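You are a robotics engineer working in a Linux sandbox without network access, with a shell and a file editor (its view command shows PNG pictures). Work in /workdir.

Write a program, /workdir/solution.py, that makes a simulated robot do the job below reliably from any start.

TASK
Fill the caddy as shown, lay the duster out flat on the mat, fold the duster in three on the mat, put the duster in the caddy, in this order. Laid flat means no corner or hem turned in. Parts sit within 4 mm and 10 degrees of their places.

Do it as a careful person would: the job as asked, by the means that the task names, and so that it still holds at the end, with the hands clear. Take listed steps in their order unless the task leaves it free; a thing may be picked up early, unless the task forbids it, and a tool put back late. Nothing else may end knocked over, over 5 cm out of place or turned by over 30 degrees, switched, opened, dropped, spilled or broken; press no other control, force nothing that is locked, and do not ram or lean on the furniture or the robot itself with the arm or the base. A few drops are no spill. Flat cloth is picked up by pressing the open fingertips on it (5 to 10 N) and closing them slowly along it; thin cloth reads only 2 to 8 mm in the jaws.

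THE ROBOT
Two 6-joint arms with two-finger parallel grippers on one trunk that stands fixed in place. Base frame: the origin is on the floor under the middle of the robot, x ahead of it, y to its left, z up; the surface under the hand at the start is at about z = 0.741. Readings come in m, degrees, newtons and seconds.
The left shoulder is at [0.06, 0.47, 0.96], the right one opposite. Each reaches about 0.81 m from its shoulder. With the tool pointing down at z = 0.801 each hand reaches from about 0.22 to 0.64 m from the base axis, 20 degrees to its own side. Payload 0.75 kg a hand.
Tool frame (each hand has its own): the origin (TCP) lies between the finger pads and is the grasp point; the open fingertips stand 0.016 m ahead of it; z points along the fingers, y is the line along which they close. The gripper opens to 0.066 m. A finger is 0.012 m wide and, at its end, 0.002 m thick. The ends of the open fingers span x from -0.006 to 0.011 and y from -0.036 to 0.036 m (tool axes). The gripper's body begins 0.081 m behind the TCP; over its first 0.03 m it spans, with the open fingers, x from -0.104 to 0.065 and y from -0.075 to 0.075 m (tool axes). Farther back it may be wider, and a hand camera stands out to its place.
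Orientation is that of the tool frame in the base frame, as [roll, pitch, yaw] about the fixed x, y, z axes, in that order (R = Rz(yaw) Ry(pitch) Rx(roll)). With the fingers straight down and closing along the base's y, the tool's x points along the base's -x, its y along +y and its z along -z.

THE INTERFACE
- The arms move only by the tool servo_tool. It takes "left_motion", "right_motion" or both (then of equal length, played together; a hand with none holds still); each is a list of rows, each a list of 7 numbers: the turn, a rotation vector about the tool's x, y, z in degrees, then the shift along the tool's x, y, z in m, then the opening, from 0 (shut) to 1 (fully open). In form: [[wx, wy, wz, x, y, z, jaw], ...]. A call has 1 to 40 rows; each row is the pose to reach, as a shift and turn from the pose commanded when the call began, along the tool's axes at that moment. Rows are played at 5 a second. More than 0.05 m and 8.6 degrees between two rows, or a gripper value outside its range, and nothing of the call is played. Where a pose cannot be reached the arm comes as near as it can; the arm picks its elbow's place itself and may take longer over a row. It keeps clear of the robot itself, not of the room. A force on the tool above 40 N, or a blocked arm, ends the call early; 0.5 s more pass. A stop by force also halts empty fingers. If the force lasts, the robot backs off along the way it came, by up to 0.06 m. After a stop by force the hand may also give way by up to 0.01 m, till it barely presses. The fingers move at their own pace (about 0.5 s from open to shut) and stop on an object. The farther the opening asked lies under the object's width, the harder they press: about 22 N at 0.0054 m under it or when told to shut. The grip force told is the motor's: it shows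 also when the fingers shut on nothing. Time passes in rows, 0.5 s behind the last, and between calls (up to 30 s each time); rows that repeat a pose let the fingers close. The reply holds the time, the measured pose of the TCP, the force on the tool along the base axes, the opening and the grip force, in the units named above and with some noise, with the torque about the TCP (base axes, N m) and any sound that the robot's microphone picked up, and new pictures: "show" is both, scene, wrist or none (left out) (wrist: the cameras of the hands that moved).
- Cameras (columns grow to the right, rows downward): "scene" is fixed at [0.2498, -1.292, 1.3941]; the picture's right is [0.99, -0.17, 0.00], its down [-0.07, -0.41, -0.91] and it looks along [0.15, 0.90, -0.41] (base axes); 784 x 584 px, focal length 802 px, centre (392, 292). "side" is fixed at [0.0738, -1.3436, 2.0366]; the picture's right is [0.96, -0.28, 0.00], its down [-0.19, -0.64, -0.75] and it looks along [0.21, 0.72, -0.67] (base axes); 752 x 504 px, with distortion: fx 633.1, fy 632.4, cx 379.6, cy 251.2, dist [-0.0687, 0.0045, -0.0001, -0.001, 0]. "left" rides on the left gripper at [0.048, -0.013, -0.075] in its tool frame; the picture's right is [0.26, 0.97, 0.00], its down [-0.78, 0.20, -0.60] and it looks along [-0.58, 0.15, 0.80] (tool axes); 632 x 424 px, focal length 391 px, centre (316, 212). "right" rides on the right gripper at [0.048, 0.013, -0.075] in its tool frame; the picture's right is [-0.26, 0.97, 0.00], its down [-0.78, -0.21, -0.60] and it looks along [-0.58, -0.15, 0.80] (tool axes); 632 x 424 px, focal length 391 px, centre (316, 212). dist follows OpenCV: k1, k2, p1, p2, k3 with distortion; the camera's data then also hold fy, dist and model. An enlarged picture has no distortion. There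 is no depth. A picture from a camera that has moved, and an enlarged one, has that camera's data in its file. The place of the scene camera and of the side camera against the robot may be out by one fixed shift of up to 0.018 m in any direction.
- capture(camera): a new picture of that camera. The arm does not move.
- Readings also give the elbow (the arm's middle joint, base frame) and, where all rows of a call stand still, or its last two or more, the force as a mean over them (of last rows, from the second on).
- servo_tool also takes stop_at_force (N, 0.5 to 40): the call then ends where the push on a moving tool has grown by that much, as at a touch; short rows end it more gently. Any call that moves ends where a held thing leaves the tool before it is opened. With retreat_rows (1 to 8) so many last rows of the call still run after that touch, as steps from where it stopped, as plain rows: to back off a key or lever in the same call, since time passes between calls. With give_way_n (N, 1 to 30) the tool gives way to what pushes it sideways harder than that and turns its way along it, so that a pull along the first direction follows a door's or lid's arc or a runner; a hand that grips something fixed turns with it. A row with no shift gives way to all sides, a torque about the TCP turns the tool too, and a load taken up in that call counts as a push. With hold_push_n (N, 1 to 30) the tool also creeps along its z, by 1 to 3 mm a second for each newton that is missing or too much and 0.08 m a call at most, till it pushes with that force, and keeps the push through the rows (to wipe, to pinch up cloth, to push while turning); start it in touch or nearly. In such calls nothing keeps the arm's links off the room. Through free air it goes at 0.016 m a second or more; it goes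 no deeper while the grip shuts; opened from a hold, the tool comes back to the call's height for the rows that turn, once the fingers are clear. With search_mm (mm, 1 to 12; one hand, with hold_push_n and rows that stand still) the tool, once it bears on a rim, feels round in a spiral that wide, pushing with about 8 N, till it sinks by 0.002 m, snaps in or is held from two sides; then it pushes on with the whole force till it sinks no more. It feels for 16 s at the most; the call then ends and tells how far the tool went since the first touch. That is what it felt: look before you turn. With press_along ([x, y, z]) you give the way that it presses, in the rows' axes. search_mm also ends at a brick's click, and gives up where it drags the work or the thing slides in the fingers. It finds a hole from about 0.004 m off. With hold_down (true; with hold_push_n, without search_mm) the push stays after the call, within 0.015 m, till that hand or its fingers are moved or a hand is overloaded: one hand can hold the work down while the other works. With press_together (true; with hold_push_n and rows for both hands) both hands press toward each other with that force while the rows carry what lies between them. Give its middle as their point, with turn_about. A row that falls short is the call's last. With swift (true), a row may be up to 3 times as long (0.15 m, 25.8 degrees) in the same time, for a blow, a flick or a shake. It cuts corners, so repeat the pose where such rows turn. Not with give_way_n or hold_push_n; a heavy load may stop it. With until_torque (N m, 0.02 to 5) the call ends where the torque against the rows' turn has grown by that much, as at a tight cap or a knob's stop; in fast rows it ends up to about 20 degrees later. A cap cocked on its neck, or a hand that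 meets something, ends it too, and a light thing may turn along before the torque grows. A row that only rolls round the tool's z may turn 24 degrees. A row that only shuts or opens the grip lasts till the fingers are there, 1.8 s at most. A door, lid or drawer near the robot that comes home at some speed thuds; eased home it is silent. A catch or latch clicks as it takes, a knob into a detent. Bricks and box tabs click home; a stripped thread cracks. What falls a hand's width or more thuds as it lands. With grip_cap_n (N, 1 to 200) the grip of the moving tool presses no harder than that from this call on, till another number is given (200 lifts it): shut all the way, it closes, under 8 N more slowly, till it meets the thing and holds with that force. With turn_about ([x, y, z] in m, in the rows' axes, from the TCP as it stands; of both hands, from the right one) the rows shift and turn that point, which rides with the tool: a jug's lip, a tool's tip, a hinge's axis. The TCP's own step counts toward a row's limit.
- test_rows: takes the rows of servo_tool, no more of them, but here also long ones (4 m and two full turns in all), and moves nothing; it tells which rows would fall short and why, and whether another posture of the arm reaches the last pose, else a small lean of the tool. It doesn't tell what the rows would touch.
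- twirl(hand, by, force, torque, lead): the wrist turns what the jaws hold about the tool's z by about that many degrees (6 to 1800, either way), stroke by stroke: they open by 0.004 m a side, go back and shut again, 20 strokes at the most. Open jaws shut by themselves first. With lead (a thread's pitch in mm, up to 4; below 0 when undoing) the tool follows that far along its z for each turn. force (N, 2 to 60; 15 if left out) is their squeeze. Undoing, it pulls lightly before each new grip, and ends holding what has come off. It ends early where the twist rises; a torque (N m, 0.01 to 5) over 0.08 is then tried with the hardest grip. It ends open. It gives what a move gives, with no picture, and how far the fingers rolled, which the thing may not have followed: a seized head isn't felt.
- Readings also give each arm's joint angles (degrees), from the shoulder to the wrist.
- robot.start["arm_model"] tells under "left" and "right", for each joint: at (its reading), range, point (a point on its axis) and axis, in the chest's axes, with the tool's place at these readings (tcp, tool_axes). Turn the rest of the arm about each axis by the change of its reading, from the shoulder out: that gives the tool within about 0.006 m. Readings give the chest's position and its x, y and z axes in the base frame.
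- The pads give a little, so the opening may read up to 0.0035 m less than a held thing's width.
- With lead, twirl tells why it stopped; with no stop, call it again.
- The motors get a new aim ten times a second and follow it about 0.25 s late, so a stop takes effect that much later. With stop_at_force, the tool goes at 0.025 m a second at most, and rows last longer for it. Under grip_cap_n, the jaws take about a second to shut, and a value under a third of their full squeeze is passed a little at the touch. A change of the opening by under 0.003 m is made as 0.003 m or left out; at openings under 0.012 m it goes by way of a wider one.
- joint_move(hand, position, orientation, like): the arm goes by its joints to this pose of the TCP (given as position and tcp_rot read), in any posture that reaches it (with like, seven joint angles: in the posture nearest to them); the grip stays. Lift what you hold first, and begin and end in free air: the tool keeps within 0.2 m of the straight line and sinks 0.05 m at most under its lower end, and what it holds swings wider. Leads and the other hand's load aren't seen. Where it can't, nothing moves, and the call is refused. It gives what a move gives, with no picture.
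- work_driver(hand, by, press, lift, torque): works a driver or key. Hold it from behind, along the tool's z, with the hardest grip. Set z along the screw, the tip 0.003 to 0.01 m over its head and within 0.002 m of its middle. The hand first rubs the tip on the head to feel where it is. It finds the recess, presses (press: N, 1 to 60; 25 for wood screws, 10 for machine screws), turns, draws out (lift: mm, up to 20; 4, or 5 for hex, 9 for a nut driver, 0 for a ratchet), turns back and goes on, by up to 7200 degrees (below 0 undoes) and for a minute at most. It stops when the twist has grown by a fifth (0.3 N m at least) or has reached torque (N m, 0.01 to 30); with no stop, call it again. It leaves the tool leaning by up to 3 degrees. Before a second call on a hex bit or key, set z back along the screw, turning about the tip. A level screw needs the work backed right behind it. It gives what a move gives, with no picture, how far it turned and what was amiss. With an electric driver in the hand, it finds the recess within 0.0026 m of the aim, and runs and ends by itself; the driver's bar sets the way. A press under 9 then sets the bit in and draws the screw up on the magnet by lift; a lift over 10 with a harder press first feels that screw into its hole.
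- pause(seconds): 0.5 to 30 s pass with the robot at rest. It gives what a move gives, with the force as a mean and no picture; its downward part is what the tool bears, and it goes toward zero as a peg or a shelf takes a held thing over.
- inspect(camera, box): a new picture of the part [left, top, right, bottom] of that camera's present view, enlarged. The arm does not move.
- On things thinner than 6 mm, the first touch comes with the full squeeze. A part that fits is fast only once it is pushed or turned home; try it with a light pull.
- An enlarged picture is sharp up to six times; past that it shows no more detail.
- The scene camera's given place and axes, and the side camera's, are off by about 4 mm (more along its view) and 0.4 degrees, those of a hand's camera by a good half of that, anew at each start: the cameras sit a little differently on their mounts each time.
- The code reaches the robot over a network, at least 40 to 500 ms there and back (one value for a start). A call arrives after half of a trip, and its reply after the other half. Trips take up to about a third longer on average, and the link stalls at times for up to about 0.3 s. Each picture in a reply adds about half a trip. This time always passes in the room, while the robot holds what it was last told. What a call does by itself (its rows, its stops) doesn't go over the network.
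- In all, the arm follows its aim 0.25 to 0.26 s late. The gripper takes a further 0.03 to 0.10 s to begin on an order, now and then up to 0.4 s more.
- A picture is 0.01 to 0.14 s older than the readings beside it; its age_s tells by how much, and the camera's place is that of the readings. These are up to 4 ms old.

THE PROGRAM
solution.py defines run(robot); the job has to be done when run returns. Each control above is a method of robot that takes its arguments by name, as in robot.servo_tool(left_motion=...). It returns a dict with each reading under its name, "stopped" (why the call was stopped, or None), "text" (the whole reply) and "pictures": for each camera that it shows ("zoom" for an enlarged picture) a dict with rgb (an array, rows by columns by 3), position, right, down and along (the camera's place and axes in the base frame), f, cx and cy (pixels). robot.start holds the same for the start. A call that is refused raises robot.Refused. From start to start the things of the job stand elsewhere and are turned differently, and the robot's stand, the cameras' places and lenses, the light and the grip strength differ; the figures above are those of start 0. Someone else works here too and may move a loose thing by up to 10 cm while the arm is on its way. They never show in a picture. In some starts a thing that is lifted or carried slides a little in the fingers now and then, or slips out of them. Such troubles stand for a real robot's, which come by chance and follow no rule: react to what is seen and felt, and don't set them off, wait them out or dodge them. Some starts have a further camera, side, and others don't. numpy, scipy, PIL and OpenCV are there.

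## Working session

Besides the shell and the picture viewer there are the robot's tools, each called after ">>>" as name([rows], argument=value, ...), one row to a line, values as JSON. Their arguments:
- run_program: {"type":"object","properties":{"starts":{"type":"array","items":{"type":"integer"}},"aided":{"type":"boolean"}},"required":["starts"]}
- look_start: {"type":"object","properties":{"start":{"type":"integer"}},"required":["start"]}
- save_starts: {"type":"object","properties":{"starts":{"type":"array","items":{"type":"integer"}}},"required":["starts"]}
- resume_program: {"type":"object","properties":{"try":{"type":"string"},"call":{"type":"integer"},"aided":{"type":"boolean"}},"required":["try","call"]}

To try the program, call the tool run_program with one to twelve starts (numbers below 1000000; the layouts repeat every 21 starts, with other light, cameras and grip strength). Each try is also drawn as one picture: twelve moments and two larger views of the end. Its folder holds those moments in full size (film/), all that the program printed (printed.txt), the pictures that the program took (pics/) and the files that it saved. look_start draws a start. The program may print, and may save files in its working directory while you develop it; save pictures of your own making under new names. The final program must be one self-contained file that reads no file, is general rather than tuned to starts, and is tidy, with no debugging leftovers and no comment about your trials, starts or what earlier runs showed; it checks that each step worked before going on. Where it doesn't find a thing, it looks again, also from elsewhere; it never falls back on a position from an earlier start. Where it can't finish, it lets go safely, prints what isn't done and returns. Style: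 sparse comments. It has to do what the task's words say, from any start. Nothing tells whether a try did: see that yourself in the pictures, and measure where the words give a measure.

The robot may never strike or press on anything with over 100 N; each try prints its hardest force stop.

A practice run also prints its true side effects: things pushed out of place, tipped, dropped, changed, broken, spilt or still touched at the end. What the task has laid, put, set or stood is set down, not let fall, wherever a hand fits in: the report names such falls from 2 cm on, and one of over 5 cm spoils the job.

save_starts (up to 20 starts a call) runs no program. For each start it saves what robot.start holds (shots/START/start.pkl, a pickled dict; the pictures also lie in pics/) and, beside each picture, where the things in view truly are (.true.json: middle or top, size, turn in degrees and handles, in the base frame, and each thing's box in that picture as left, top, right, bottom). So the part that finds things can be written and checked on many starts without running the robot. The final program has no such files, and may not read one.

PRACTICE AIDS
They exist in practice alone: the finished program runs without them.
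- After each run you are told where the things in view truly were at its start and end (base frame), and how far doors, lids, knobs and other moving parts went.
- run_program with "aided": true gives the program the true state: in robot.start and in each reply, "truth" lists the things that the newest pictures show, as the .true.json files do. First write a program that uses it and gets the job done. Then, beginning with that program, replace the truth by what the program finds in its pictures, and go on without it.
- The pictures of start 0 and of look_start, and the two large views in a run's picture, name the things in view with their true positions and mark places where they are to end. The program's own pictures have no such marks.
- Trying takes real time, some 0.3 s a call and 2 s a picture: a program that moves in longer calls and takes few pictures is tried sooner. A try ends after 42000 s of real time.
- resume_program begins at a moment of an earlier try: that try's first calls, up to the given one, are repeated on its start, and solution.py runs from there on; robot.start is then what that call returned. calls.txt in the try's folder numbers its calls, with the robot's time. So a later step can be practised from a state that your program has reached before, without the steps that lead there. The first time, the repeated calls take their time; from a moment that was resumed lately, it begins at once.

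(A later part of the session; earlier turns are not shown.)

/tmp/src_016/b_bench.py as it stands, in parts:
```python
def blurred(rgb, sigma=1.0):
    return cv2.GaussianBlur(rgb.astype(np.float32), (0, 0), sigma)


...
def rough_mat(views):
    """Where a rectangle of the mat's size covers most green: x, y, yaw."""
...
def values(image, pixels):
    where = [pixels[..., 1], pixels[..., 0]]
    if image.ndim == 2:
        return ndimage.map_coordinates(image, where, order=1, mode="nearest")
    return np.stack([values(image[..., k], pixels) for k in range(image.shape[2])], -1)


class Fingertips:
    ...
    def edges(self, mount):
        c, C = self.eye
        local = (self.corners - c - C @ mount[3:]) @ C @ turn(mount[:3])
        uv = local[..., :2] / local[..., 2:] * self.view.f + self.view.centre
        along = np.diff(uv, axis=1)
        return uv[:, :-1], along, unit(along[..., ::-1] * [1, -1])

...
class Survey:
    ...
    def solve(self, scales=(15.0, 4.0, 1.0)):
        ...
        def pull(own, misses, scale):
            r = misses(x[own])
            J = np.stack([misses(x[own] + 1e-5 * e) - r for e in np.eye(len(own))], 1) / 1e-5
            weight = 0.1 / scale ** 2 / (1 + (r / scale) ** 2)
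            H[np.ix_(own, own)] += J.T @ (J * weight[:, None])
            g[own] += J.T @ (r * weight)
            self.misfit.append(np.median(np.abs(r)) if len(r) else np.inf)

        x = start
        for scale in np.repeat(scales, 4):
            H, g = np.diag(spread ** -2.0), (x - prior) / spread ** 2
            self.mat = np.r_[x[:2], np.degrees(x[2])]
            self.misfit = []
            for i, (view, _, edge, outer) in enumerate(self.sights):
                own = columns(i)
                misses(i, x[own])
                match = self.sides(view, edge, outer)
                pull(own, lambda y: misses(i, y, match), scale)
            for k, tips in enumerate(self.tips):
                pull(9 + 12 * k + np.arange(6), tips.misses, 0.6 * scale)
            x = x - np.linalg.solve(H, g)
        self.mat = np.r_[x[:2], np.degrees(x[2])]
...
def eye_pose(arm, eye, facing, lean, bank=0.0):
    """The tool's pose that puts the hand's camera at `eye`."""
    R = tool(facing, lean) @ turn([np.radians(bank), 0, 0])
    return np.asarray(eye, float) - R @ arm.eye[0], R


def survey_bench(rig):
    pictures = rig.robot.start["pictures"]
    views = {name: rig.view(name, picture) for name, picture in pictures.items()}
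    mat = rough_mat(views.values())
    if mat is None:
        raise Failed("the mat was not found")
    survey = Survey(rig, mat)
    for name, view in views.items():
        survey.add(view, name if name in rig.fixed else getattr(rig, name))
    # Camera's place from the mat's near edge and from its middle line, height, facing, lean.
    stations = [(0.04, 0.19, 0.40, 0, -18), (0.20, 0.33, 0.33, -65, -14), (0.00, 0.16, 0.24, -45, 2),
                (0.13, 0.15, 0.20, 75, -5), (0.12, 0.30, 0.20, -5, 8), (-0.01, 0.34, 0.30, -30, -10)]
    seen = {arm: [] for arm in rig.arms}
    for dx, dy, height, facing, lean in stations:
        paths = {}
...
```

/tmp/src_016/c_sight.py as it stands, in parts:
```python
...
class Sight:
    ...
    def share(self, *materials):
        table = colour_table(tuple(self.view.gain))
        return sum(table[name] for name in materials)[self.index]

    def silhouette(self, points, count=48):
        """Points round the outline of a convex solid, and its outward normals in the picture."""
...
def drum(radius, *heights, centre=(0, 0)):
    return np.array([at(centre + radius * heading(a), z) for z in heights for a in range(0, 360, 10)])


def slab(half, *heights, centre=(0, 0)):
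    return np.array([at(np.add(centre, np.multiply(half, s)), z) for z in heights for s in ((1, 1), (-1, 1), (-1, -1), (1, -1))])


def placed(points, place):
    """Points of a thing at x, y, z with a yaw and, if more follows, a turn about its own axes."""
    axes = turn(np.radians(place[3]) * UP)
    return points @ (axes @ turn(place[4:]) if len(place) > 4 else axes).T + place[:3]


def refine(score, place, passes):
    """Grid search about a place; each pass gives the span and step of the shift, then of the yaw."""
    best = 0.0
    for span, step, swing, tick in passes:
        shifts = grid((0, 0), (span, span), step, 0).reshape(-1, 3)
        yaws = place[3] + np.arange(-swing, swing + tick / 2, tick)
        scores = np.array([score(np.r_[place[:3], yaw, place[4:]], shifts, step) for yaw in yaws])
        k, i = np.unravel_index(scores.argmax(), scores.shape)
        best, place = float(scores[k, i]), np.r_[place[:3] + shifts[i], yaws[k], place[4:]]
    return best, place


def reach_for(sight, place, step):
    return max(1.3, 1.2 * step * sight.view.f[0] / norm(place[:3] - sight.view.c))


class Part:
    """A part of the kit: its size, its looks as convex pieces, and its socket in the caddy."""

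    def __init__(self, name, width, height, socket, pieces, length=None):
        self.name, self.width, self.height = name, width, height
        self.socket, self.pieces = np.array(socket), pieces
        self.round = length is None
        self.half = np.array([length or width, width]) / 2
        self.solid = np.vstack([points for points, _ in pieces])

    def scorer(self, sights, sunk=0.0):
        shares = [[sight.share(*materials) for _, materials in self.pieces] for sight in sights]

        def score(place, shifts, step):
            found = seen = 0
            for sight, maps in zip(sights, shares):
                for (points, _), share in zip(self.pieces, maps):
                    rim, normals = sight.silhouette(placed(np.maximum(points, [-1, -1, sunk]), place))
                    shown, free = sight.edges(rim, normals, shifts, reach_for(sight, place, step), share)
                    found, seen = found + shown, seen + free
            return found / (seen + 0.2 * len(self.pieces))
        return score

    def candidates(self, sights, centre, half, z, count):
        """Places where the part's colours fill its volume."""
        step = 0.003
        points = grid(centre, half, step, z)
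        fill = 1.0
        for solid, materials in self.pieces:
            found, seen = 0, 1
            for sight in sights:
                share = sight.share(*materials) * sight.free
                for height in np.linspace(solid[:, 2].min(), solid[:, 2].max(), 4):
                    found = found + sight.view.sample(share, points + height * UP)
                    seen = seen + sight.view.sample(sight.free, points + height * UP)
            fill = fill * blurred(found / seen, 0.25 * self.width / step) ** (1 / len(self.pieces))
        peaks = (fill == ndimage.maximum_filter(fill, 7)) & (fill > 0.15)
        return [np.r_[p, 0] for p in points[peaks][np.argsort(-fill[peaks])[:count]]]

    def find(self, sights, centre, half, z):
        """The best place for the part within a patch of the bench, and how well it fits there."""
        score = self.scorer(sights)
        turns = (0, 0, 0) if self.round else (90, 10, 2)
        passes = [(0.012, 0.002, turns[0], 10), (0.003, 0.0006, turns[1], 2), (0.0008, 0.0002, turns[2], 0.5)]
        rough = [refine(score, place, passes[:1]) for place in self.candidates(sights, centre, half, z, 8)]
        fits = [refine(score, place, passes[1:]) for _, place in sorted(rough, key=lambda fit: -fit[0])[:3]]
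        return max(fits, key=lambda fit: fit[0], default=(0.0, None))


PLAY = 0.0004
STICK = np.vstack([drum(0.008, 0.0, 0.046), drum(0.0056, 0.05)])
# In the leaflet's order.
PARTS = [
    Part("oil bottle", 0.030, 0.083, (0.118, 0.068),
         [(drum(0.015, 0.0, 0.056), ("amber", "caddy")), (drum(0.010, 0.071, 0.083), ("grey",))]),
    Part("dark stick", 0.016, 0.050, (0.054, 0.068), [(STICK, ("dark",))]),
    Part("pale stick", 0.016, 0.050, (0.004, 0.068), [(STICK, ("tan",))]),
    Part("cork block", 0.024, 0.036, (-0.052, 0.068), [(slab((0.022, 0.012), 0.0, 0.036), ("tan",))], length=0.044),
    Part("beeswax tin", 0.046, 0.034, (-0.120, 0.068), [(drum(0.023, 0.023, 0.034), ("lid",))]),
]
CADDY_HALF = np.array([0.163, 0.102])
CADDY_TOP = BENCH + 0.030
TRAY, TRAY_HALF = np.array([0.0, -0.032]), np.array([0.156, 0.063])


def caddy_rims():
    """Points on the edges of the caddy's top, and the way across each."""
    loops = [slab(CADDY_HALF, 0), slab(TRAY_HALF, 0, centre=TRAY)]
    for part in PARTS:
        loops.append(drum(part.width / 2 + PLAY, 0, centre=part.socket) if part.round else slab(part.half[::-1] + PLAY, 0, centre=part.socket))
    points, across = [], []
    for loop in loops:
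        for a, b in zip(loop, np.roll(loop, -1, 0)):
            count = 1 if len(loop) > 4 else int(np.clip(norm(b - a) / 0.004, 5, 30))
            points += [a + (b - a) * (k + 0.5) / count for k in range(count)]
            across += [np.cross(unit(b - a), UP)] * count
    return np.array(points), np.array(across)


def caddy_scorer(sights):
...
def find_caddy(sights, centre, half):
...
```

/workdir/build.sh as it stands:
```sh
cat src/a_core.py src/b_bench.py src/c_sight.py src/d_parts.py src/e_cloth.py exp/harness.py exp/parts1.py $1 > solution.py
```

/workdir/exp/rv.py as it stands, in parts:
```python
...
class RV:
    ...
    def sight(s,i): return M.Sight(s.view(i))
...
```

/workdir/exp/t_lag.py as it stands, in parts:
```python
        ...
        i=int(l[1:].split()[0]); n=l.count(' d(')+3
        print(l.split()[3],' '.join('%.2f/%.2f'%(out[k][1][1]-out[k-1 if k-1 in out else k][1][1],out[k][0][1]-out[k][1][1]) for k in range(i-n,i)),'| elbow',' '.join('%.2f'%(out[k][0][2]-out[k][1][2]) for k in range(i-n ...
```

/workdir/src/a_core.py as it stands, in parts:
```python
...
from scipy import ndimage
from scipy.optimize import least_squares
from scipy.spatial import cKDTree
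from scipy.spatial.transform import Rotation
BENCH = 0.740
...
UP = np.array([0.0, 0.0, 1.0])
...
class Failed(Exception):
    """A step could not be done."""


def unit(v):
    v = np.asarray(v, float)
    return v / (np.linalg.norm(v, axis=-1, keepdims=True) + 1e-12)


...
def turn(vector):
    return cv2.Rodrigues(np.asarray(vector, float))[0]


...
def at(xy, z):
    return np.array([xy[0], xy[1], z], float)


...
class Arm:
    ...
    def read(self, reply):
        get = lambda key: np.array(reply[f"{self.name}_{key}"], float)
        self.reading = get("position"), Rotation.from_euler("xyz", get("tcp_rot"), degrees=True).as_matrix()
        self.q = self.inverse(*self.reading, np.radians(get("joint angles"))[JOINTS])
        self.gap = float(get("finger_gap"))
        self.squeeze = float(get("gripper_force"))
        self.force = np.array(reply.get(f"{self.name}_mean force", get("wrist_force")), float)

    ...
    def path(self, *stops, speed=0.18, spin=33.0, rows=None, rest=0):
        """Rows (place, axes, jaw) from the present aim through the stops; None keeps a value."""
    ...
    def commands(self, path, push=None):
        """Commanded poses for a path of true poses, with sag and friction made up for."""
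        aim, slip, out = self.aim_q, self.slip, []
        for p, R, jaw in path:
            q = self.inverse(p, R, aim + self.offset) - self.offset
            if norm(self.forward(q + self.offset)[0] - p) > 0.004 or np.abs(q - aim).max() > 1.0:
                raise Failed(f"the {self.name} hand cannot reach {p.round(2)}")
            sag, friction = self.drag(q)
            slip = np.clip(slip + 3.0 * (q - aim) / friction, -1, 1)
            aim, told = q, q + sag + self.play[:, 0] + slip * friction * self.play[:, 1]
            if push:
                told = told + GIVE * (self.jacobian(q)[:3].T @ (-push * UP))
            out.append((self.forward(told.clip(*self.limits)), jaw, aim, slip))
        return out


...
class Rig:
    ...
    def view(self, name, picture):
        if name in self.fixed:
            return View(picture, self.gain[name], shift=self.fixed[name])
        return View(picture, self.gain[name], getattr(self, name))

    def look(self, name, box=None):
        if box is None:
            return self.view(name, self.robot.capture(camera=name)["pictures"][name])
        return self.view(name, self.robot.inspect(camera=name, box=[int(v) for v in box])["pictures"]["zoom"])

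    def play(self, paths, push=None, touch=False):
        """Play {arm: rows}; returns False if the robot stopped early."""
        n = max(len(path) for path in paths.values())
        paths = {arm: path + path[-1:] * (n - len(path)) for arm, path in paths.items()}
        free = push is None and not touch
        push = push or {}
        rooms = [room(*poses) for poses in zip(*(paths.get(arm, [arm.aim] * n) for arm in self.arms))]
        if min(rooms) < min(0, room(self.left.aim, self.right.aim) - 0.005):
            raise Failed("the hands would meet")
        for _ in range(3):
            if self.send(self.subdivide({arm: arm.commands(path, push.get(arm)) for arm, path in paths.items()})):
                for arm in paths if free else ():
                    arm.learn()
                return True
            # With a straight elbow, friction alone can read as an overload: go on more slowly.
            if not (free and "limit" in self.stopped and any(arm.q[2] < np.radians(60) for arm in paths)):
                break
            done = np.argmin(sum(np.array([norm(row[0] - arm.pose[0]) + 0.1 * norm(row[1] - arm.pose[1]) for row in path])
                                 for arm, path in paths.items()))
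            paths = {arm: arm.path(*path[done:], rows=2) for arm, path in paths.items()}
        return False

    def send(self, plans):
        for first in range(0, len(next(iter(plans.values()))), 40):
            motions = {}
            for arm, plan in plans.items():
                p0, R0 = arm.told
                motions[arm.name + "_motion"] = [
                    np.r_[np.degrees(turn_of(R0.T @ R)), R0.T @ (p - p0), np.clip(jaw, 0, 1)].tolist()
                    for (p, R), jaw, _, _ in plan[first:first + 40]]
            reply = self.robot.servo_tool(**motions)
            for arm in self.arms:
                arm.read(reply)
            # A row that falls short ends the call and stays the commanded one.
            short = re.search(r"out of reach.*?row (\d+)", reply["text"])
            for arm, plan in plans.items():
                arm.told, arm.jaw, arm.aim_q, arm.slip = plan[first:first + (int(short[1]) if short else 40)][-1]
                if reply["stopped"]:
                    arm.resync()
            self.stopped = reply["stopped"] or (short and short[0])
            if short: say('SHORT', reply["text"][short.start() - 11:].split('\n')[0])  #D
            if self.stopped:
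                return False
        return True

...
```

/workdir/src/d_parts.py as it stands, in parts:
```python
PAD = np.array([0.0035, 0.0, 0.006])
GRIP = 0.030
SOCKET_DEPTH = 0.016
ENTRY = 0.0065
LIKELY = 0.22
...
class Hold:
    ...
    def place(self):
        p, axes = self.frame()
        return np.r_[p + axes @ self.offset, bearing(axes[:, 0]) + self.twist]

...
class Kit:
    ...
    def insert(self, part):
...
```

```bash
cd /workdir && for d in runs/017_start*; do echo -n "$(basename $d): "; grep -h "after" $d/notes.txt | sed -E 's/^\[[^]]*\] after //; s/TRUE.*//' | tr '\n' '|'; echo; done; cat exp/t_seat.py; ls runs/017_start46 | head -30; cat exp/mock.py
```

```text
017_start42: 0.15 [-2.8 -2.1] ('|0.29 [-3. -1.4] ('|0.54 [-3.5 -0.5] ('|0.35 [-3.1 -0.8] ('|0.28 [3.2 -1.4] ('|
017_start43: 0.19 [-0.2 -2.1] ('|0.36 [-2.8 -0.4] ('|0.43 [-1.8 1.6] ('|0.31 [0.6 -0.7] ('|0.31 [0.5 -1.1] ('|
017_start44: 0.16 [-3.8 -2.8] ('|0.38 [-3. -0.4] ('|0.52 [-3.8 -2.4] ('|0.36 [-3.5 -2.5] ('|0.27 [1.5 -2.4] ('|
017_start45: 0.19 [1.2 -2.8] ('|0.35 [-4.4 -1.8] ('|0.51 [-4.1 -1.4] ('|0.35 [-1.1 -2.1] ('|0.31 [-2.1 -4.1] ('|[413 t=533] STOPPED stopped in row 1 (right hand): the force on the tool passed its limit at 40 N (the readings are from after the stop); the commanded pose is now the me|
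017_start46: 0.1 [-0.8 -1.1] ('|0.35 [-1.4 -0.1] ('|0.46 [-2.4 -0.1] ('|0.43 [-1.4 -2.4] ('|0.3 [-2.1 -3.4] ('|
017_start47: 0.18 [-0.5 1.5] ('|0.4 [-2.1 -2.1] ('|0.53 [-6.1 -3.4] ('|0.33 [-3.1 -1.8] ('|0.31 [0.9 -3.1] ('|
017_start48: 0.19 [1.6 -1.1] ('|0.36 [-2.1 -1.1] ('|0.41 [-3.1 -1.1] ('|0.37 [-0.1 -0.8] ('|0.33 [3.2 1.2] ('|
017_start49: 0.2 [-0.4 -3.1] ('|0.37 [-1.8 0.9] ('|0.46 [-2.4 -0.4] ('|0.31 [0.5 -0.8] ('|0.27 [0.9 -2.5] ('|
017_start50: 0.1 [-1.5 -1.8] ('|0.43 [-1.7 -1.1] ('|0.55 [-1.5 -0.5] ('|0.34 [0.9 -2.1] ('|0.29 [3.5 -0.4] ('|
017_start51: 0.21 [-3.7 -2.8] ('|0.39 [-4.1 -1.8] ('|0.46 [-2.2 -2.5] ('|0.38 [-4.5 -2.1] ('|0.23 [-1.8 -5. ] ('|
017_start58: 0.2 [1.5 -2.8] ('|0.46 [-1.8 -0.1] ('|0.45 [-3.8 -1.8] ('|0.34 [-3.1 -2.1] ('|0.31 [-2.1 -0.8] ('|
017_start59: 0.17 [-1.1 -4.1] ('|0.37 [-2.5 -0.8] ('|0.52 [-2.8 -0.4] ('|0.34 [-2.5 -2.8] ('|0.31 [-0.5 -2.8] ('|
import sys; sys.path.insert(0,'/workdir/exp')
from rv import *
import re
for d in sorted(glob.glob('/workdir/runs/017_start*'))+sorted(glob.glob('/workdir/runs/018_start*'))[:5]:
    run=d.split('/')[-1].replace('_start','_'); r=RV(run); L=open(d+'/notes.txt').read().split('\n')
    l=[l for l in L if '] caddy ' in l][-1]; i=int(l[1:].split()[0]); s=r.sight(i)
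    fit,r.kit.caddy=M.find_caddy([s],r.kit.caddy[:2],(0.1,0.1)); out=[]
    for p in M.PARTS:
        seat=np.r_[M.placed(M.at(p.socket,-0.016),r.kit.caddy),r.kit.caddy[3]+90]
        f=[M.refine(p.scorer([s],0.016-h),seat+[0,0,h,0],[(0.002,0.0004,0,1)])[0] for h in(0,0.008,0.016)]
        out.append('%s %.2f %.2f %.2f'%(p.name[:4],*f))
    print(run,'%.2f'%fit,' | '.join(out))
calls.txt
ck_filled_599.pkl
ck_flat_641.pkl
ck_folded_762.pkl
ck_survey_18.pkl
film
film.png
log.pkl
notes.txt
pics
printed.txt
solution.py
"""Kinematic stand-in with a painter's renderer: mock.py run START"""
import sys,os,pickle,numpy as np,importlib.util,cv2,gc,time
sys.path.insert(0,'/workdir/exp'); from replay import Replay
from scipy.spatial.transform import Rotation as Rot
N=['small oil bottle','dark filler stick','pale filler stick','cork rubbing block','beeswax tin']
COL=dict(amber=(105,58,22),grey=(66,67,69),dark=(60,42,33),tan=(170,135,88),lid=(60,119,90))
class Mock:
    class Refused(Exception): pass
    def __init__(s,d,M):
        s.R=Replay(d); s.start=s.R.start; s.n=18; s.M=M; s.last=s.start; s.pics=dict(s.start['pictures']); s.rig=None; s.shots=0
        s.arms={k:M.Arm(k,s.start) for k in('left','right')}; s.T={}
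        for l in s.R.log[:19]:
            for t in l[2].get('truth',[]): s.T[t['name']+('/top' if 'top' in t else '')]=t
        s.mat=np.array(s.T['mat/top']['top']); s.held={}; s.drops=0; s.calls=0
        s.parts={p:[np.r_[s.T[n]['centre'][:2],0.74],M.turn(np.radians(s.T[n]['yaw'])*M.UP)] for p,n in zip(M.PARTS,N)}
        s.caddy=np.r_[s.T['caddy']['centre'][:2],0.77,s.T['caddy']['yaw']+90]; s.cloth=np.array(s.T['duster']['own_corners']); s.cloth[:,2]=0.747
    def render(s,name):
        M=s.M; a=s.arms[name]; p,R=a.reading; C=R@a.eye[1]
        pic=dict(s.pics[name],position=p+R@a.eye[0],right=C[:,0],down=C[:,1],along=C[:,2]); v=s.rig.view(name,pic)
        im=np.full((424,632,3),(182,173,151),np.uint8)
        def fill(P,c):
            P=P[((P-v.c)@v.C[:,2])>0.01]
            if len(P)>2: cv2.fillConvexPoly(im,cv2.convexHull(np.clip(v.project(P)*8,-1e5,1e5).round().astype(np.int32)),c,cv2.LINE_AA,3)
        dense=lambda P:np.vstack([np.linspace(a,b,12) for a,b in zip(P,np.roll(P,1,0))])
        fill(dense(M.slab(M.MAT_HALF,0.743,centre=s.mat[:2])),(80,105,85)); fill(dense(M.placed(M.slab(M.CADDY_HALF,0),s.caddy)),(198,143,98))
        fill(dense(M.placed(M.slab(M.TRAY_HALF,0,centre=M.TRAY),s.caddy)),(130,90,58))
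        for q in M.PARTS: fill(M.placed(M.drum(q.width/2,0,centre=q.socket) if q.round else M.slab(q.half[::-1],0,centre=q.socket),s.caddy),(80,52,33))
        fill(dense(s.cloth),(199,172,60))
        for q,(c,A) in sorted(s.parts.items(),key=lambda x:-np.linalg.norm(x[1][0]-v.c)):
            for P,m in q.pieces:
                W=P@A.T+c
                if c[2]<0.76 and np.linalg.norm(c[:2]-M.placed(M.at(q.socket,0),s.caddy)[:2])<0.005: W[:,2]=np.maximum(W[:,2],0.77)
                fill(W,COL[m[0]])
        for side in(1,-1): fill(v.tool[0]+(M.FINGER*[0.85,0.9,1]+[0,v.gap/2+0.001,-0.001])*[1,side,1]@v.tool[1].T,(25,25,25))
        s.shots+=1; cv2.imwrite(f'{s.shots:03d}.jpg',im[:,:,::-1])
        return dict(pic,rgb=np.clip(im/s.rig.gain[name],0,255).astype(np.uint8))
    def __getattr__(s,name):
        M=s.M
        def call(**kw):
            if s.R.i<s.n:
                r=getattr(s.R,name)(**kw); s.pics.update(r['pictures'])
                if 'time' in r:
                    s.last=r
                    for a in s.arms.values(): a.read(r)
                return r
            s.rig=s.rig or [o for o in gc.get_objects() if isinstance(o,M.Rig)][0]; s.calls+=1
            r=dict(s.last,stopped=None,pictures={}); dt=0.8
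            if name=='inspect': return dict(r,pictures={'zoom':s.pics[kw['camera']]})
            if name=='capture': return dict(r,pictures={kw['camera']:s.render(kw['camera']) if kw['camera'] in s.arms else s.pics[kw['camera']]})
            released=[]
            for k,a in s.arms.items():
                rows=kw.get(k+'_motion'); b=getattr(s.rig,k)
                if rows:
                    assert len(rows)<=40 and np.isfinite(rows).all(); dt=0.8+0.2*len(rows)
                    p0,R0=b.told; q=a.q
                    for y in rows: q=a.inverse(p0+R0@y[3:6],R0@M.turn(np.radians(y[:3])),q)
                    if not 'search_mm' in kw: q=sys._getframe(2).f_locals['plans'][b][sys._getframe(2).f_locals['first']:][:40][-1][2] if 'plans' in sys._getframe(2).f_locals else sys._getframe(1).f_locals['plans'][b][sys._getframe(1).f_locals['first']:][:40][-1][2]
                    assert (q>a.limits[0]-0.02).all() and (q<a.limits[1]+0.02).all(),('limits',k,np.degrees(q))
                    p,R=a.forward(q); P,A=a.forward(q+b.offset); gap=y[6]*0.066; h=s.held.get(k)
                    if h and gap>h[3]+0.003:
                        released.append(s.held.pop(k)); h=None
                    if not h and gap<0.005 and a.gap>0.01:
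                        for part,(c,B) in s.parts.items():
                            l=B.T@(P+A@M.PAD-c)
                            if np.linalg.norm(l[:2])<0.013 and 0<l[2]<part.height+0.005: h=s.held[k]=(part,A.T@(c-P),A.T@B,np.ptp(part.solid@B.T@A[:,1]) if not part.round else part.width)
                        if not h and P[2]<0.775: h=s.held[k]=('cloth',0,0,0.002)
                    if h:
                        gap=max(gap,h[3])
                        if h[0]!='cloth': s.parts[h[0]]=[P+A@h[1],A@h[2]]
                    r[k+'_position']=p; r[k+'_tcp_rot']=Rot.from_matrix(R).as_euler('xyz',degrees=True); r[k+'_joint angles']=np.insert(np.degrees(q),2,0)
                    r[k+'_finger_gap']=gap; r[k+'_gripper_force']=25*(y[6]<0.01); r[k+'_wrist_force']=r[k+'_mean force']=[0,0,13]; a.read(r)
            if any(h[0]=='cloth' for h in released):
                s.drops+=1; x0=s.mat[0]-0.165; y=max(0,s.mat[1]-0.065); box=lambda xa,xb,ya,yb:np.array([[xa,yb,.747],[xa,ya,.747],[xb,ya,.747],[xb,yb,.747]])
                P=s.rig.right.aim[0]
                s.cloth=box(x0+.07,x0+.33,y-.09,y+.17) if s.drops==1 else M.placed(M.slab((0.14,0.047),-0.02,centre=M.TRAY),s.caddy) if P[1]<-0.25 else box(.44,.535,y-.14,y+.14) if P[0]>0.42 else box(x0,x0+.28,y-.14,y+.14)
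            r['time']=s.last['time']+dt; s.last=r; return r
        return call
if __name__=='__main__':
    d=os.path.abspath(sys.argv[1]); t='/tmp/mock/x_start'+(sys.argv[2] if len(sys.argv)>2 else d.split('start')[-1]); os.system(f'rm -rf {t}; mkdir -p {t}'); os.chdir(t); open('notes.txt','w')
    spec=importlib.util.spec_from_file_location('solution','/workdir/solution.py'); M=importlib.util.module_from_spec(spec); sys.modules['solution']=M; spec.loader.exec_module(M)
    t0=time.time(); m=Mock(d,M); M.run(m); print(''.join(open('notes.txt').readlines()[-2:])[-800:],'calls',m.calls,'shots',m.shots,'sim',round(m.last['time']),'cpu',round(time.time()-t0))
```

```bash
cd /workdir && cat exp/rv.py && python - <<'E'
import re
s=open('src/c_sight.py').read()
s=s.replace('''        shares = [[sight.share(*materials) for _, materials in self.pieces] for sight in sights]
''','''        pieces = self.pieces[-1:] if sunk else self.pieces
        shares = [[sight.share(*materials) for _, materials in pieces] for sight in sights]
''').replace("for (points, _), share in zip(self.pieces, maps):","for (points, _), share in zip(pieces, maps):").replace("return found / (seen + 0.2 * len(self.pieces))","return found / (seen + 0.2 * len(pieces))")
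open('src/c_sight.py','w').write(s)
E
sh build.sh exp/e14.py
cat > exp/t_seat2.py <<'E'
import sys; sys.path.insert(0,'/workdir/exp')
from rv import *
import re
def fit(p,s,caddy,h=0,span=0.0025):
    seat=np.r_[M.placed(M.at(p.socket,-0.016),caddy),caddy[3]+90]
    return M.refine(p.scorer([s],0.016-h+1e-6),seat+[0,0,h,0],[(span,0.0005,0,1)])[0]
for d in sorted(glob.glob('/workdir/runs/017_start*')):
    run=d.split('/')[-1].replace('_start','_'); r=RV(run); L=open(d+'/notes.txt').read().split('\n')
    l=[l for l in L if '] caddy ' in l][-1]; i=int(l[1:].split()[0]); s=r.sight(i)
    f,caddy=M.find_caddy([s],r.kit.caddy[:2],(0.1,0.1))
    out=['whole']+['%.2f/%.2f'%(fit(p,s,caddy),fit(p,s,caddy,0.016)) for p in M.PARTS]+['after']
    for p,l in zip(M.PARTS,[l for l in L if '] after ' in l]):
        s=r.sight(int(l[1:].split()[0])); f,c=M.refine(M.caddy_scorer([s]),caddy,[(0.014,0.001,2,0.5),(0.001,0.0002,0.4,0.1)])
        nxt=M.PARTS[(M.PARTS.index(p)+1)%5]
        out.append('(%.2f)%.2f/%.2f n%.2f'%(f,fit(p,s,c),fit(p,s,c,0.016),fit(nxt,s,c)))
    print(run,' '.join(out))
for d in sorted(glob.glob('/workdir/runs/018_start*')):
    run=d.split('/')[-1].replace('_start','_'); r=RV(run); L=open(d+'/notes.txt').read().split('\n')
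    l=[l for l in L if '] caddy ' in l][-1]; i=int(l[1:].split()[0]); s=r.sight(i)
    f,caddy=M.find_caddy([s],r.kit.caddy[:2],(0.1,0.1))
    print(run,'empty',' '.join('%.2f'%fit(p,s,caddy) for p in M.PARTS))
E
python exp/t_seat2.py
```

```text
"""Recorded views with the run's calibration."""
import sys,glob,pickle,importlib.util,numpy as np,cv2,os
sys.path.insert(0,'/workdir/exp'); from replay import Replay; from tools import montage
spec=importlib.util.spec_from_file_location('solution','/workdir/solution.py'); M=importlib.util.module_from_spec(spec); sys.modules['solution']=M; spec.loader.exec_module(M)
M.say=lambda *a:None
class T: start={}; truth=[]
M.TAP=T
class RV:
    def __init__(s,run):
        s.d='/workdir/runs/'+run.replace('_','_start'); s.R=Replay(s.d); o=M.load(glob.glob(s.d+'/ck_survey*')[0]); s.rig,s.kit=o[:2]
        s.gauge=np.r_[s.kit.mat[:2]-[t for l in s.R.log[:19] for t in l[2].get('truth',[]) if t['name']=='mat' and 'top' in t][0]['top'][:2],0] if 'truth' in s.R.log[0][2] else np.zeros(3)
    def shots(s,cam=None): return [k[0] for k in s.R.where if k[0]>18 and (cam is None or k[1]==cam)]
    def view(s,i):
        j=i
        while 'left_position' not in s.R.log[j][2]: j-=1
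        for a in s.rig.arms: a.read(s.R.log[j][2])
        (c,p),=s.R.get(i)['pictures'].items()
        return s.rig.view(s.R.log[i][1]['camera'],p)
    def sight(s,i): return M.Sight(s.view(i))
    def truth(s,i,name,key=None):
        for j in range(i,-1,-1):
            for t in s.R.log[j][2].get('truth',[]):
                if t['name']==name and (key is None or key in t): return t
def bgr(v): return np.ascontiguousarray(np.clip(v.rgb,0,255).astype(np.uint8)[:,:,::-1])
def dots(im,v,P,c=(0,0,255),r=1):
    for u in v.project(P): cv2.circle(im,tuple(np.clip(u*8,-1e5,1e5).round().astype(int)),r*8,c,-1,cv2.LINE_AA,3)
017_42 whole 0.41/0.26 0.24/0.13 0.49/0.31 0.48/0.29 0.46/0.33 after (0.26)0.02/0.18 n0.00 (0.54)0.29/0.16 n0.01 (0.51)0.54/0.32 n0.00 (0.52)0.34/0.10 n0.00 (0.55)0.22/0.17 n0.00
017_43 whole 0.42/0.29 0.31/0.17 0.48/0.31 0.47/0.35 0.50/0.32 after (0.15)0.01/0.02 n0.00 (0.24)0.01/0.01 n0.00 (0.54)0.43/0.22 n0.02 (0.57)0.31/0.10 n0.00 (0.55)0.23/0.20 n0.00
017_44 whole 0.43/0.30 0.28/0.15 0.43/0.30 0.40/0.29 0.46/0.29 after (0.37)0.36/0.18 n0.00 (0.47)0.39/0.20 n0.00 (0.52)0.52/0.31 n0.00 (0.58)0.34/0.12 n0.00 (0.54)0.24/0.17 n0.00
017_45 whole 0.40/0.26 0.35/0.19 0.51/0.40 0.51/0.43 0.33/0.27 after (0.32)0.39/0.19 n0.00 (0.47)0.35/0.19 n0.00 (0.48)0.51/0.30 n0.00 (0.55)0.34/0.13 n0.00 (0.55)0.31/0.18 n0.00
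017_46 whole 0.48/0.21 0.30/0.17 0.53/0.32 0.47/0.25 0.49/0.27 after (0.15)0.04/0.07 n0.00 (0.22)0.02/0.02 n0.00 (0.24)0.01/0.00 n0.00 (0.54)0.42/0.15 n0.00 (0.51)0.34/0.21 n0.00
017_47 whole 0.42/0.32 0.34/0.18 0.54/0.38 0.47/0.39 0.48/0.31 after (0.20)0.02/0.02 n0.00 (0.23)0.03/0.09 n0.00 (0.53)0.51/0.31 n0.01 (0.55)0.32/0.12 n0.01 (0.55)0.27/0.18 n0.00
017_48 whole 0.44/0.29 0.34/0.21 0.43/0.27 0.38/0.34 0.55/0.30 after (0.13)0.01/0.01 n0.00 (0.22)0.01/0.06 n0.00 (0.50)0.39/0.21 n0.03 (0.53)0.36/0.12 n0.02 (0.53)0.25/0.20 n0.00
017_49 whole 0.40/0.28 0.30/0.17 0.24/0.13 0.33/0.30 0.47/0.32 after (0.26)-0.00/0.19 n0.00 (0.46)0.36/0.19 n-0.01 (0.53)0.46/0.28 n-0.02 (0.51)0.31/0.10 n0.05 (0.53)0.19/0.18 n0.00
017_50 whole 0.39/0.17 0.36/0.23 0.53/0.33 0.44/0.24 0.53/0.33 after (0.44)0.25/0.10 n0.00 (0.51)0.42/0.23 n0.00 (0.52)0.55/0.31 n0.02 (0.59)0.33/0.14 n0.03 (0.52)0.23/0.18 n0.00
017_51 whole 0.43/0.32 0.32/0.17 0.50/0.37 0.49/0.41 0.45/0.31 after (0.23)0.02/-0.01 n0.00 (0.28)0.18/0.10 n0.00 (0.38)0.47/0.25 n0.01 (0.49)0.38/0.12 n0.00 (0.53)0.23/0.15 n0.00
017_58 whole 0.49/0.34 0.40/0.22 0.45/0.34 0.45/0.42 0.58/0.31 after (0.09)0.02/0.03 n0.00 (0.32)0.24/0.18 n0.00 (0.56)0.44/0.29 n0.00 (0.57)0.33/0.12 n0.00 (0.54)0.30/0.18 n0.25
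017_59 whole 0.49/0.32 0.31/0.18 0.50/0.29 0.49/0.29 0.55/0.33 after (0.33)0.03/0.17 n0.00 (0.54)0.37/0.22 n0.00 (0.54)0.49/0.29 n0.00 (0.54)0.34/0.11 n0.00 (0.55)0.31/0.21 n0.00
018_64 empty -0.04 0.07 0.09 0.09 0.11
018_65 empty 0.01 0.08 0.04 0.05 0.09
018_66 empty 0.00 0.06 0.06 0.08 0.10
018_69 empty 0.01 0.06 -0.00 0.00 0.11
018_72 empty 0.01 0.07 0.08 0.10 0.10
018_73 empty 0.01 0.08 0.08 0.11 0.10
018_75 empty 0.01 0.07 0.07 0.08 0.11
018_76 empty 0.01 0.08 0.08 0.11 0.11
018_78 empty 0.00 0.08 0.07 0.07 0.10
018_79 empty 0.00 0.09 0.08 0.09 0.11
018_85 empty 0.01 0.07 0.07 0.10 0.11
018_86 empty 0.00 0.07 0.05 0.08 0.10
```

```bash
cd /workdir && grep -h "MISHAP" runs/01[3-8]_start*/notes.txt | sed -E 's/^\[[^]]*\] //' | sort | uniq -c | sort -rn | head -20; grep -H "wide caddy" runs/*/notes.txt | head; echo; for d in runs/018_start* runs/017_start4[2-6]; do echo -n "$(basename $d): "; grep -h "\] see " $d/notes.txt | sed -E 's/^\[[^]]*\] see //; s/ \[\(.*//; s/ \[\[.*//' | tr '\n' '|'; echo; done; echo; for d in runs/017_start*; do grep -h "local caddy" $d/notes.txt | head -1 | cut -c1-70;  done; cat exp/t_chk.py | head -30
```

```text
     11 MISHAP the beeswax tin is not where it was
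      7 MISHAP the duster's corner is not where it was
      5 MISHAP the dark stick did not go in
      4 MISHAP the duster's corner could not be picked up
      4 MISHAP the dark stick is not where it was
      4 MISHAP the cork block is not where it was
      2 MISHAP the pale stick did not go in
      2 MISHAP the duster is not where it was
      1 MISHAP the duster is out of the right hand's reach
      1 MISHAP the cork block did not go in
      1 MISHAP the caddy is not where it was
      1 MISHAP the beeswax tin is not in the hand
      1 MISHAP the beeswax tin did not go in
runs/016_start22/notes.txt:[47 t=66] wide caddy 0.69 [0.3 0.3 0. 0.1]
runs/016_start22/notes.txt:[73 t=94] wide caddy 0.67 [-1. -0.7 0. 0.2]
runs/016_start22/notes.txt:[98 t=122] wide caddy 0.65 [0. 0. 0. 0.3]
runs/017_start43/notes.txt:[49 t=68] wide caddy 0.7 [0.5 0.8 0. -0.2]
runs/017_start43/notes.txt:[67 t=86] wide caddy 0.71 [-1.2 -0.2 0. 0.2]
runs/017_start51/notes.txt:[46 t=62] wide caddy 0.68 [-0.5 0. 0. 0.1]
runs/017_start59/notes.txt:[141 t=172] wide caddy 0.7 [-5.2 6.3 0. -4.7]

018_start64: 0.468 0.83 [0.2186 0.2185]|0.733 1.0 [0.2755 0.2744]|0.965 1.0 [0.2836 0.2825]|0.342 1.0 [0.2977 0.0983]|
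018_start65: 0.473 1.0 [0.226 0.2161]|0.81 1.0 [0.2775 0.2729]|0.963 1.0 [0.2855 0.2834]|0.34 1.0 [0.2925 0.0981]|
018_start66: 0.515 1.0 [0.2613 0.2267]|0.722 1.0 [0.2756 0.275 ]|0.969 1.0 [0.286 0.281]|0.339 1.0 [0.2942 0.0984]|
018_start69: 0.478 0.88 [0.2245 0.2201]|0.735 1.0 [0.2763 0.2738]|0.958 1.0 [0.2849 0.2807]|0.336 1.0 [0.2939 0.1016]|
018_start72: 0.475 0.85 [0.2471 0.2155]|0.729 1.0 [0.2777 0.2761]|0.967 1.0 [0.2849 0.2824]|0.357 1.0 [0.2959 0.1014]|
018_start73: 0.514 1.0 [0.264 0.2298]|0.733 1.0 [0.2782 0.2751]|0.976 1.0 [0.2876 0.2854]|0.355 1.0 [0.2963 0.1004]|
018_start75: 0.49 1.0 [0.2412 0.2254]|0.49 1.0 [0.2386 0.2253]|0.491 1.0 [0.2403 0.2254]|0.479 1.0 [0.2254 0.2173]|0.734 1.0 [0.2741 0.2611]|0.964 1.0 [0.2854 0.2835]|0.347 1.0 [0.3001 0.099 ]|
018_start76: 0.501 1.0 [0.2563 0.226 ]|0.731 1.0 [0.277 0.2769]|0.966 1.0 [0.2859 0.2833]|0.35 1.0 [0.2961 0.0991]|
018_start78: 0.473 1.0 [0.2265 0.2163]|0.799 1.0 [0.2768 0.2763]|0.977 1.0 [0.2866 0.2836]|0.333 1.0 [0.2983 0.1 ]|
018_start79: 0.477 0.91 [0.2224 0.2176]|0.735 1.0 [0.2784 0.2763]|0.957 1.0 [0.286 0.281]|0.353 1.0 [0.3001 0.0994]|
018_start85: 0.482 1.0 [0.2275 0.2185]|0.795 1.0 [0.2758 0.2757]|0.968 1.0 [0.2855 0.2819]|0.352 1.0 [0.2958 0.1031]|
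018_start86: 0.474 0.88 [0.2255 0.2193]|0.757 1.0 [0.276 0.2717]|0.959 1.0 [0.2858 0.2808]|0.358 1.0 [0.2984 0.1009]|
017_start42: 1.006 0.91 [0.3055 0.2838]|0.991 1.0 [0.2902 0.2872]|0.99 1.0 [0.2913 0.2858]|0.99 1.0 [0.2924 0.2848]|0.947 1.0 [0.291 0.2865]|0.336 1.0 [0.2969 0.098 ]|
017_start43: 0.482 1.0 [0.2347 0.2139]|0.872 1.0 [0.2758 0.2754]|0.969 1.0 [0.2847 0.282 ]|0.353 1.0 [0.295 0.105]|
017_start44: 0.477 1.0 [0.2263 0.2176]|0.826 1.0 [0.2754 0.2736]|0.96 1.0 [0.285 0.2835]|0.341 1.0 [0.298 0.1005]|
017_start45: 0.48 0.91 [0.2277 0.2182]|0.826 1.0 [0.2769 0.2757]|0.979 1.0 [0.2861 0.2844]|0.355 1.0 [0.295 0.1047]|
017_start46: 0.972 0.92 [0.2866 0.2828]|0.982 1.0 [0.2881 0.2867]|0.941 1.0 [0.2865 0.2835]|0.472 1.0 [0.2934 0.1367]|0.62 1.0 [0.286 0.193]|0.614 1.0 [0.2935 0.1894]|0.596 1.0 [0.2955 0.1881]|0.585 1.0 [0.2952 0.1786]|0.576 1.0 [0.2932 0.1751]|0.504 0.76 [0.2813 0.177 ]|

[47 t=63] local caddy 0.48 [1. -0.4 0. 0. ] ('TRUE', ([-0., 1.]), 'z',
[47 t=66] local caddy 0.41 [-0.2 -0.6 0. -0.1] ('TRUE', ([-3., 0.]), '
[46 t=60] local caddy 0.46 [0.8 -1. 0. 0.3] ('TRUE', ([-1., 1.]), 'z',
[47 t=68] local caddy 0.51 [1.2 0. 0. 0.1] ('TRUE', ([0., 1.]), 'z', 0
[47 t=70] local caddy 0.54 [1.6 0. 0. -0.1] ('TRUE', ([-1., 1.]), 'z',
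[48 t=75] local caddy 0.47 [0.4 0.4 0. 0.1] ('TRUE', ([3., 2.]), 'z', 
[48 t=62] local caddy 0.5 [1.6 0. 0. 0.2] ('TRUE', ([-3., 1.]), 'z', 2
[48 t=75] local caddy 0.51 [1.6 -0.6 0. 0.4] ('TRUE', ([-2., 0.]), 'z'
[48 t=73] local caddy 0.5 [1.2 0.2 0. 0.3] ('TRUE', ([-2., 1.]), 'z', 
[44 t=60] local caddy 0.43 [-0.6 2.4 0. -0.7] ('TRUE', ([-1., -0.]), '
[45 t=81] local caddy 0.57 [1.8 0.6 0. -0.1] ('TRUE', ([2., 2.]), 'z',
[48 t=62] local caddy 0.49 [-0.2 0. 0. -0.2] ('TRUE', ([3., 2.]), 'z',
import sys; sys.path.insert(0,'/workdir/exp')
from rv import *
import re
np.set_printoptions(linewidth=200,suppress=True,precision=3)
def gaps(o):
    c,l,w,a=o.box(); B=[c+a*l/2*i+M.planar(90)@a*w/2*j for i in(-1,1) for j in(-1,1)]
    return [int(round(np.linalg.norm(o.rim-b,axis=1).min()*1e3)) for b in B]
for d in sorted(glob.glob('/workdir/runs/01[78]_start*')):
    run=d.split('/')[-1].replace('_start','_'); r=RV(run); L=open(d+'/notes.txt').read().split('\n'); out=[]
    for k,l in enumerate(L):
        m=re.match(r'\[(\d+) t=\d+\] see (\S+)',l)
        if m and r.R.log[int(m[1])-1][0]=='capture' and (float(m[2])>0.9 or 'folded' in L[k+2]):
            i=int(m[1]); o=M.Outline([r.sight(i-1),r.sight(i)],np.array([0.45,0]),(0.32,0.32))
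            out.append(f"T{L[k+1].split()[-2]} a{o.area/0.0784:.3f} {o.box()[1]:.3f}x{o.box()[2]:.3f} {gaps(o)} v{o.true.mean():.2f}")
    print(run,' | '.join(out))
```

```bash
cd /workdir && cp -r src src_bak_018 && python - <<'E'
import re
def edit(path, pairs):
    s=open(path).read()
    for a,b in pairs:
        assert s.count(a)==1,(path,a,s.count(a))
        s=s.replace(a,b)
    open(path,'w').write(s)

edit('src/a_core.py',[
('''    """A step could not be done."""

''','''    """A step could not be done."""


class Mishap(Failed):
    """A step went wrong, and is worth another try."""

'''),
('raise Failed(f"the {self.name} hand cannot reach {p.round(2)}")','raise Mishap(f"the {self.name} hand cannot reach {p.round(2)}")'),
('raise Failed("the hands would meet")','raise Mishap("the hands would meet")'),
('''            reply = self.robot.servo_tool(**motions)
''','''            try:
                reply = self.robot.servo_tool(**motions)
            except self.robot.Refused as refusal:
                raise Mishap(f"a move was refused: {refusal}") from None
'''),
('from scipy.optimize import least_squares\n',''),
('''    def look(self, name, box=None):
        if box is None:
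            return self.view(name, self.robot.capture(camera=name)["pictures"][name])
        return self.view(name, self.robot.inspect(camera=name, box=[int(v) for v in box])["pictures"]["zoom"])
''','''    def look(self, name):
        return self.view(name, self.robot.capture(camera=name)["pictures"][name])
'''),
])

edit('src/b_bench.py',[
('''    pictures = rig.robot.start["pictures"]
    views = {name: rig.view(name, picture) for name, picture in pictures.items()}
    mat = rough_mat(views.values())
    if mat is None:
        raise Failed("the mat was not found")
''','''    """The mat's place, and what each hand saw while the arms and cameras were calibrated on it."""
    views, mat = find_mat(rig)
'''),
('''def survey_bench(rig):
''','''def find_mat(rig):
    views = {name: rig.view(name, picture) for name, picture in rig.robot.start["pictures"].items()}
    stations = [(0.30, 0.20, -10), (0.25, 0.40, -40)]
    while (mat := rough_mat(views.values())) is None:
        if not stations:
            raise Failed("the mat was not found")
        x, y, facing = stations.pop(0)
        rig.play({arm: arm.path(eye_pose(arm, [x, arm.side * y, 1.2], arm.side * facing, -5), rest=1) for arm in rig.arms})
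        views = {name: rig.look(name) for name in views}
    return views, mat


def survey_bench(rig):
'''),
('''            self.misfit.append(np.median(np.abs(r)) if len(r) else np.inf)
''',''),
('''            self.misfit = []
''',''),
])

s=open('src/c_sight.py').read()
a=s.index('class Part:'); b=s.index('    def candidates(')
s=s[:a]+'''class Part:
    """A part of the kit, standing or fallen: its size, its looks as convex pieces, and its socket in the caddy."""

    def __init__(self, name, pieces, socket=(0, 0), upright=None):
        self.name, self.pieces, self.socket, self.upright = name, pieces, np.array(socket), upright or self
        self.solid = np.vstack([points for points, _ in pieces])
        self.half, self.height = np.abs(self.solid[:, :2]).max(0), self.solid[:, 2].max()
        self.round = abs(self.half[0] - self.half[1]) < 0.001 and not upright
        self.grip = max(self.height / 2, 0.012) if upright else GRIP
        self.fallen = [] if upright else [self.on_its_side(yaw) for yaw in ((0,) if self.round else (0, 90))]

    @property
    def waist(self):
        return min(GRIP, self.height - 0.008)

    def on_its_side(self, yaw):
        """The part lying with its top along x and its waist over the origin."""
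        axes = turn([0, np.pi / 2, 0]) @ turn(np.radians(yaw) * UP)
        shift = np.array([-self.waist, 0, self.half[yaw // 90]])
        return Part(self.name, [(points @ axes.T + shift, materials) for points, materials in self.pieces], upright=self)

    def scorer(self, sights, level=None):
        """Tells how well the part shows at a place; of one that is sunk in at a level, only the top counts."""
        pieces = self.pieces[-1:] if level else self.pieces
        shares = [[sight.share(*materials) for _, materials in pieces] for sight in sights]

        def score(place, shifts, step):
            found = seen = 0
            for sight, maps in zip(sights, shares):
                for (points, _), share in zip(pieces, maps):
                    rim, normals = sight.silhouette(np.maximum(placed(points, place), [-9, -9, level or 0]))
                    shown, free = sight.edges(rim, normals, shifts, reach_for(sight, place, step), share)
                    found, seen = found + shown, seen + free
            return found / (seen + 0.2 * len(pieces))
        return score

'''+s[b:]
open('src/c_sight.py','w').write(s)
edit('src/c_sight.py',[
('''        fill = 1.0
        for solid, materials in self.pieces:
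''','''        fill, pieces = 1.0, self.pieces if self.fallen else self.pieces[:1]
        for solid, materials in pieces:
'''),
('fill = fill * blurred(found / seen, 0.25 * self.width / step) ** (1 / len(self.pieces))','fill = fill * blurred(found / seen, 0.5 * self.half[1] / step) ** (1 / len(pieces))'),
('turns = (0, 0, 0) if self.round else (90, 10, 2)','turns = (0, 0, 0) if self.round else (90 if self.fallen else 180, 10, 2)'),
('''PLAY = 0.0004
''','''GRIP = 0.030
PLAY = 0.0004
'''),
('''    Part("oil bottle", 0.030, 0.083, (0.118, 0.068),
         [(drum(0.015, 0.0, 0.056), ("amber", "caddy")), (drum(0.010, 0.071, 0.083), ("grey",))]),
    Part("dark stick", 0.016, 0.050, (0.054, 0.068), [(STICK, ("dark",))]),
    Part("pale stick", 0.016, 0.050, (0.004, 0.068), [(STICK, ("tan",))]),
    Part("cork block", 0.024, 0.036, (-0.052, 0.068), [(slab((0.022, 0.012), 0.0, 0.036), ("tan",))], length=0.044),
    Part("beeswax tin", 0.046, 0.034, (-0.120, 0.068), [(drum(0.023, 0.023, 0.034), ("lid",))]),
''','''    Part("oil bottle", [(drum(0.015, 0.0, 0.056), ("amber", "caddy")), (drum(0.010, 0.071, 0.083), ("grey",))], (0.118, 0.068)),
    Part("dark stick", [(STICK, ("dark",))], (0.054, 0.068)),
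    Part("pale stick", [(STICK, ("tan",))], (0.004, 0.068)),
    Part("cork block", [(slab((0.022, 0.012), 0.0, 0.036), ("tan",))], (-0.052, 0.068)),
    Part("beeswax tin", [(drum(0.023, 0.023, 0.034), ("lid",))], (-0.120, 0.068)),
'''),
('''CADDY_TOP = BENCH + 0.030
''','''CADDY_TOP = BENCH + 0.030
TRAY_FLOOR = BENCH + 0.006
'''),
('drum(part.width / 2 + PLAY, 0, centre=part.socket)','drum(part.half[0] + PLAY, 0, centre=part.socket)'),
('''    """Points of a thing at x, y, z with a yaw and, if more follows, a turn about its own axes."""
    axes = turn(np.radians(place[3]) * UP)
    return points @ (axes @ turn(place[4:]) if len(place) > 4 else axes).T + place[:3]
''','''    """Points of a thing that is at x, y, z with a yaw."""
    return points @ turn(np.radians(place[3]) * UP).T + place[:3]
'''),
('score(np.r_[place[:3], yaw, place[4:]], shifts, step)','score(np.r_[place[:3], yaw], shifts, step)'),
('np.r_[place[:3] + shifts[i], yaws[k], place[4:]]','np.r_[place[:3] + shifts[i], yaws[k]]'),
])
E
grep -n "inspect\|rig.look('scene'\|rig.look('side'" exp/parts1.py
```

```text
14:    try: rig.look('scene',np.r_[lo,hi])
22:    rig.look('side' if 'side' in rig.fixed else 'scene',ZOOM[0]); duster(t)
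```

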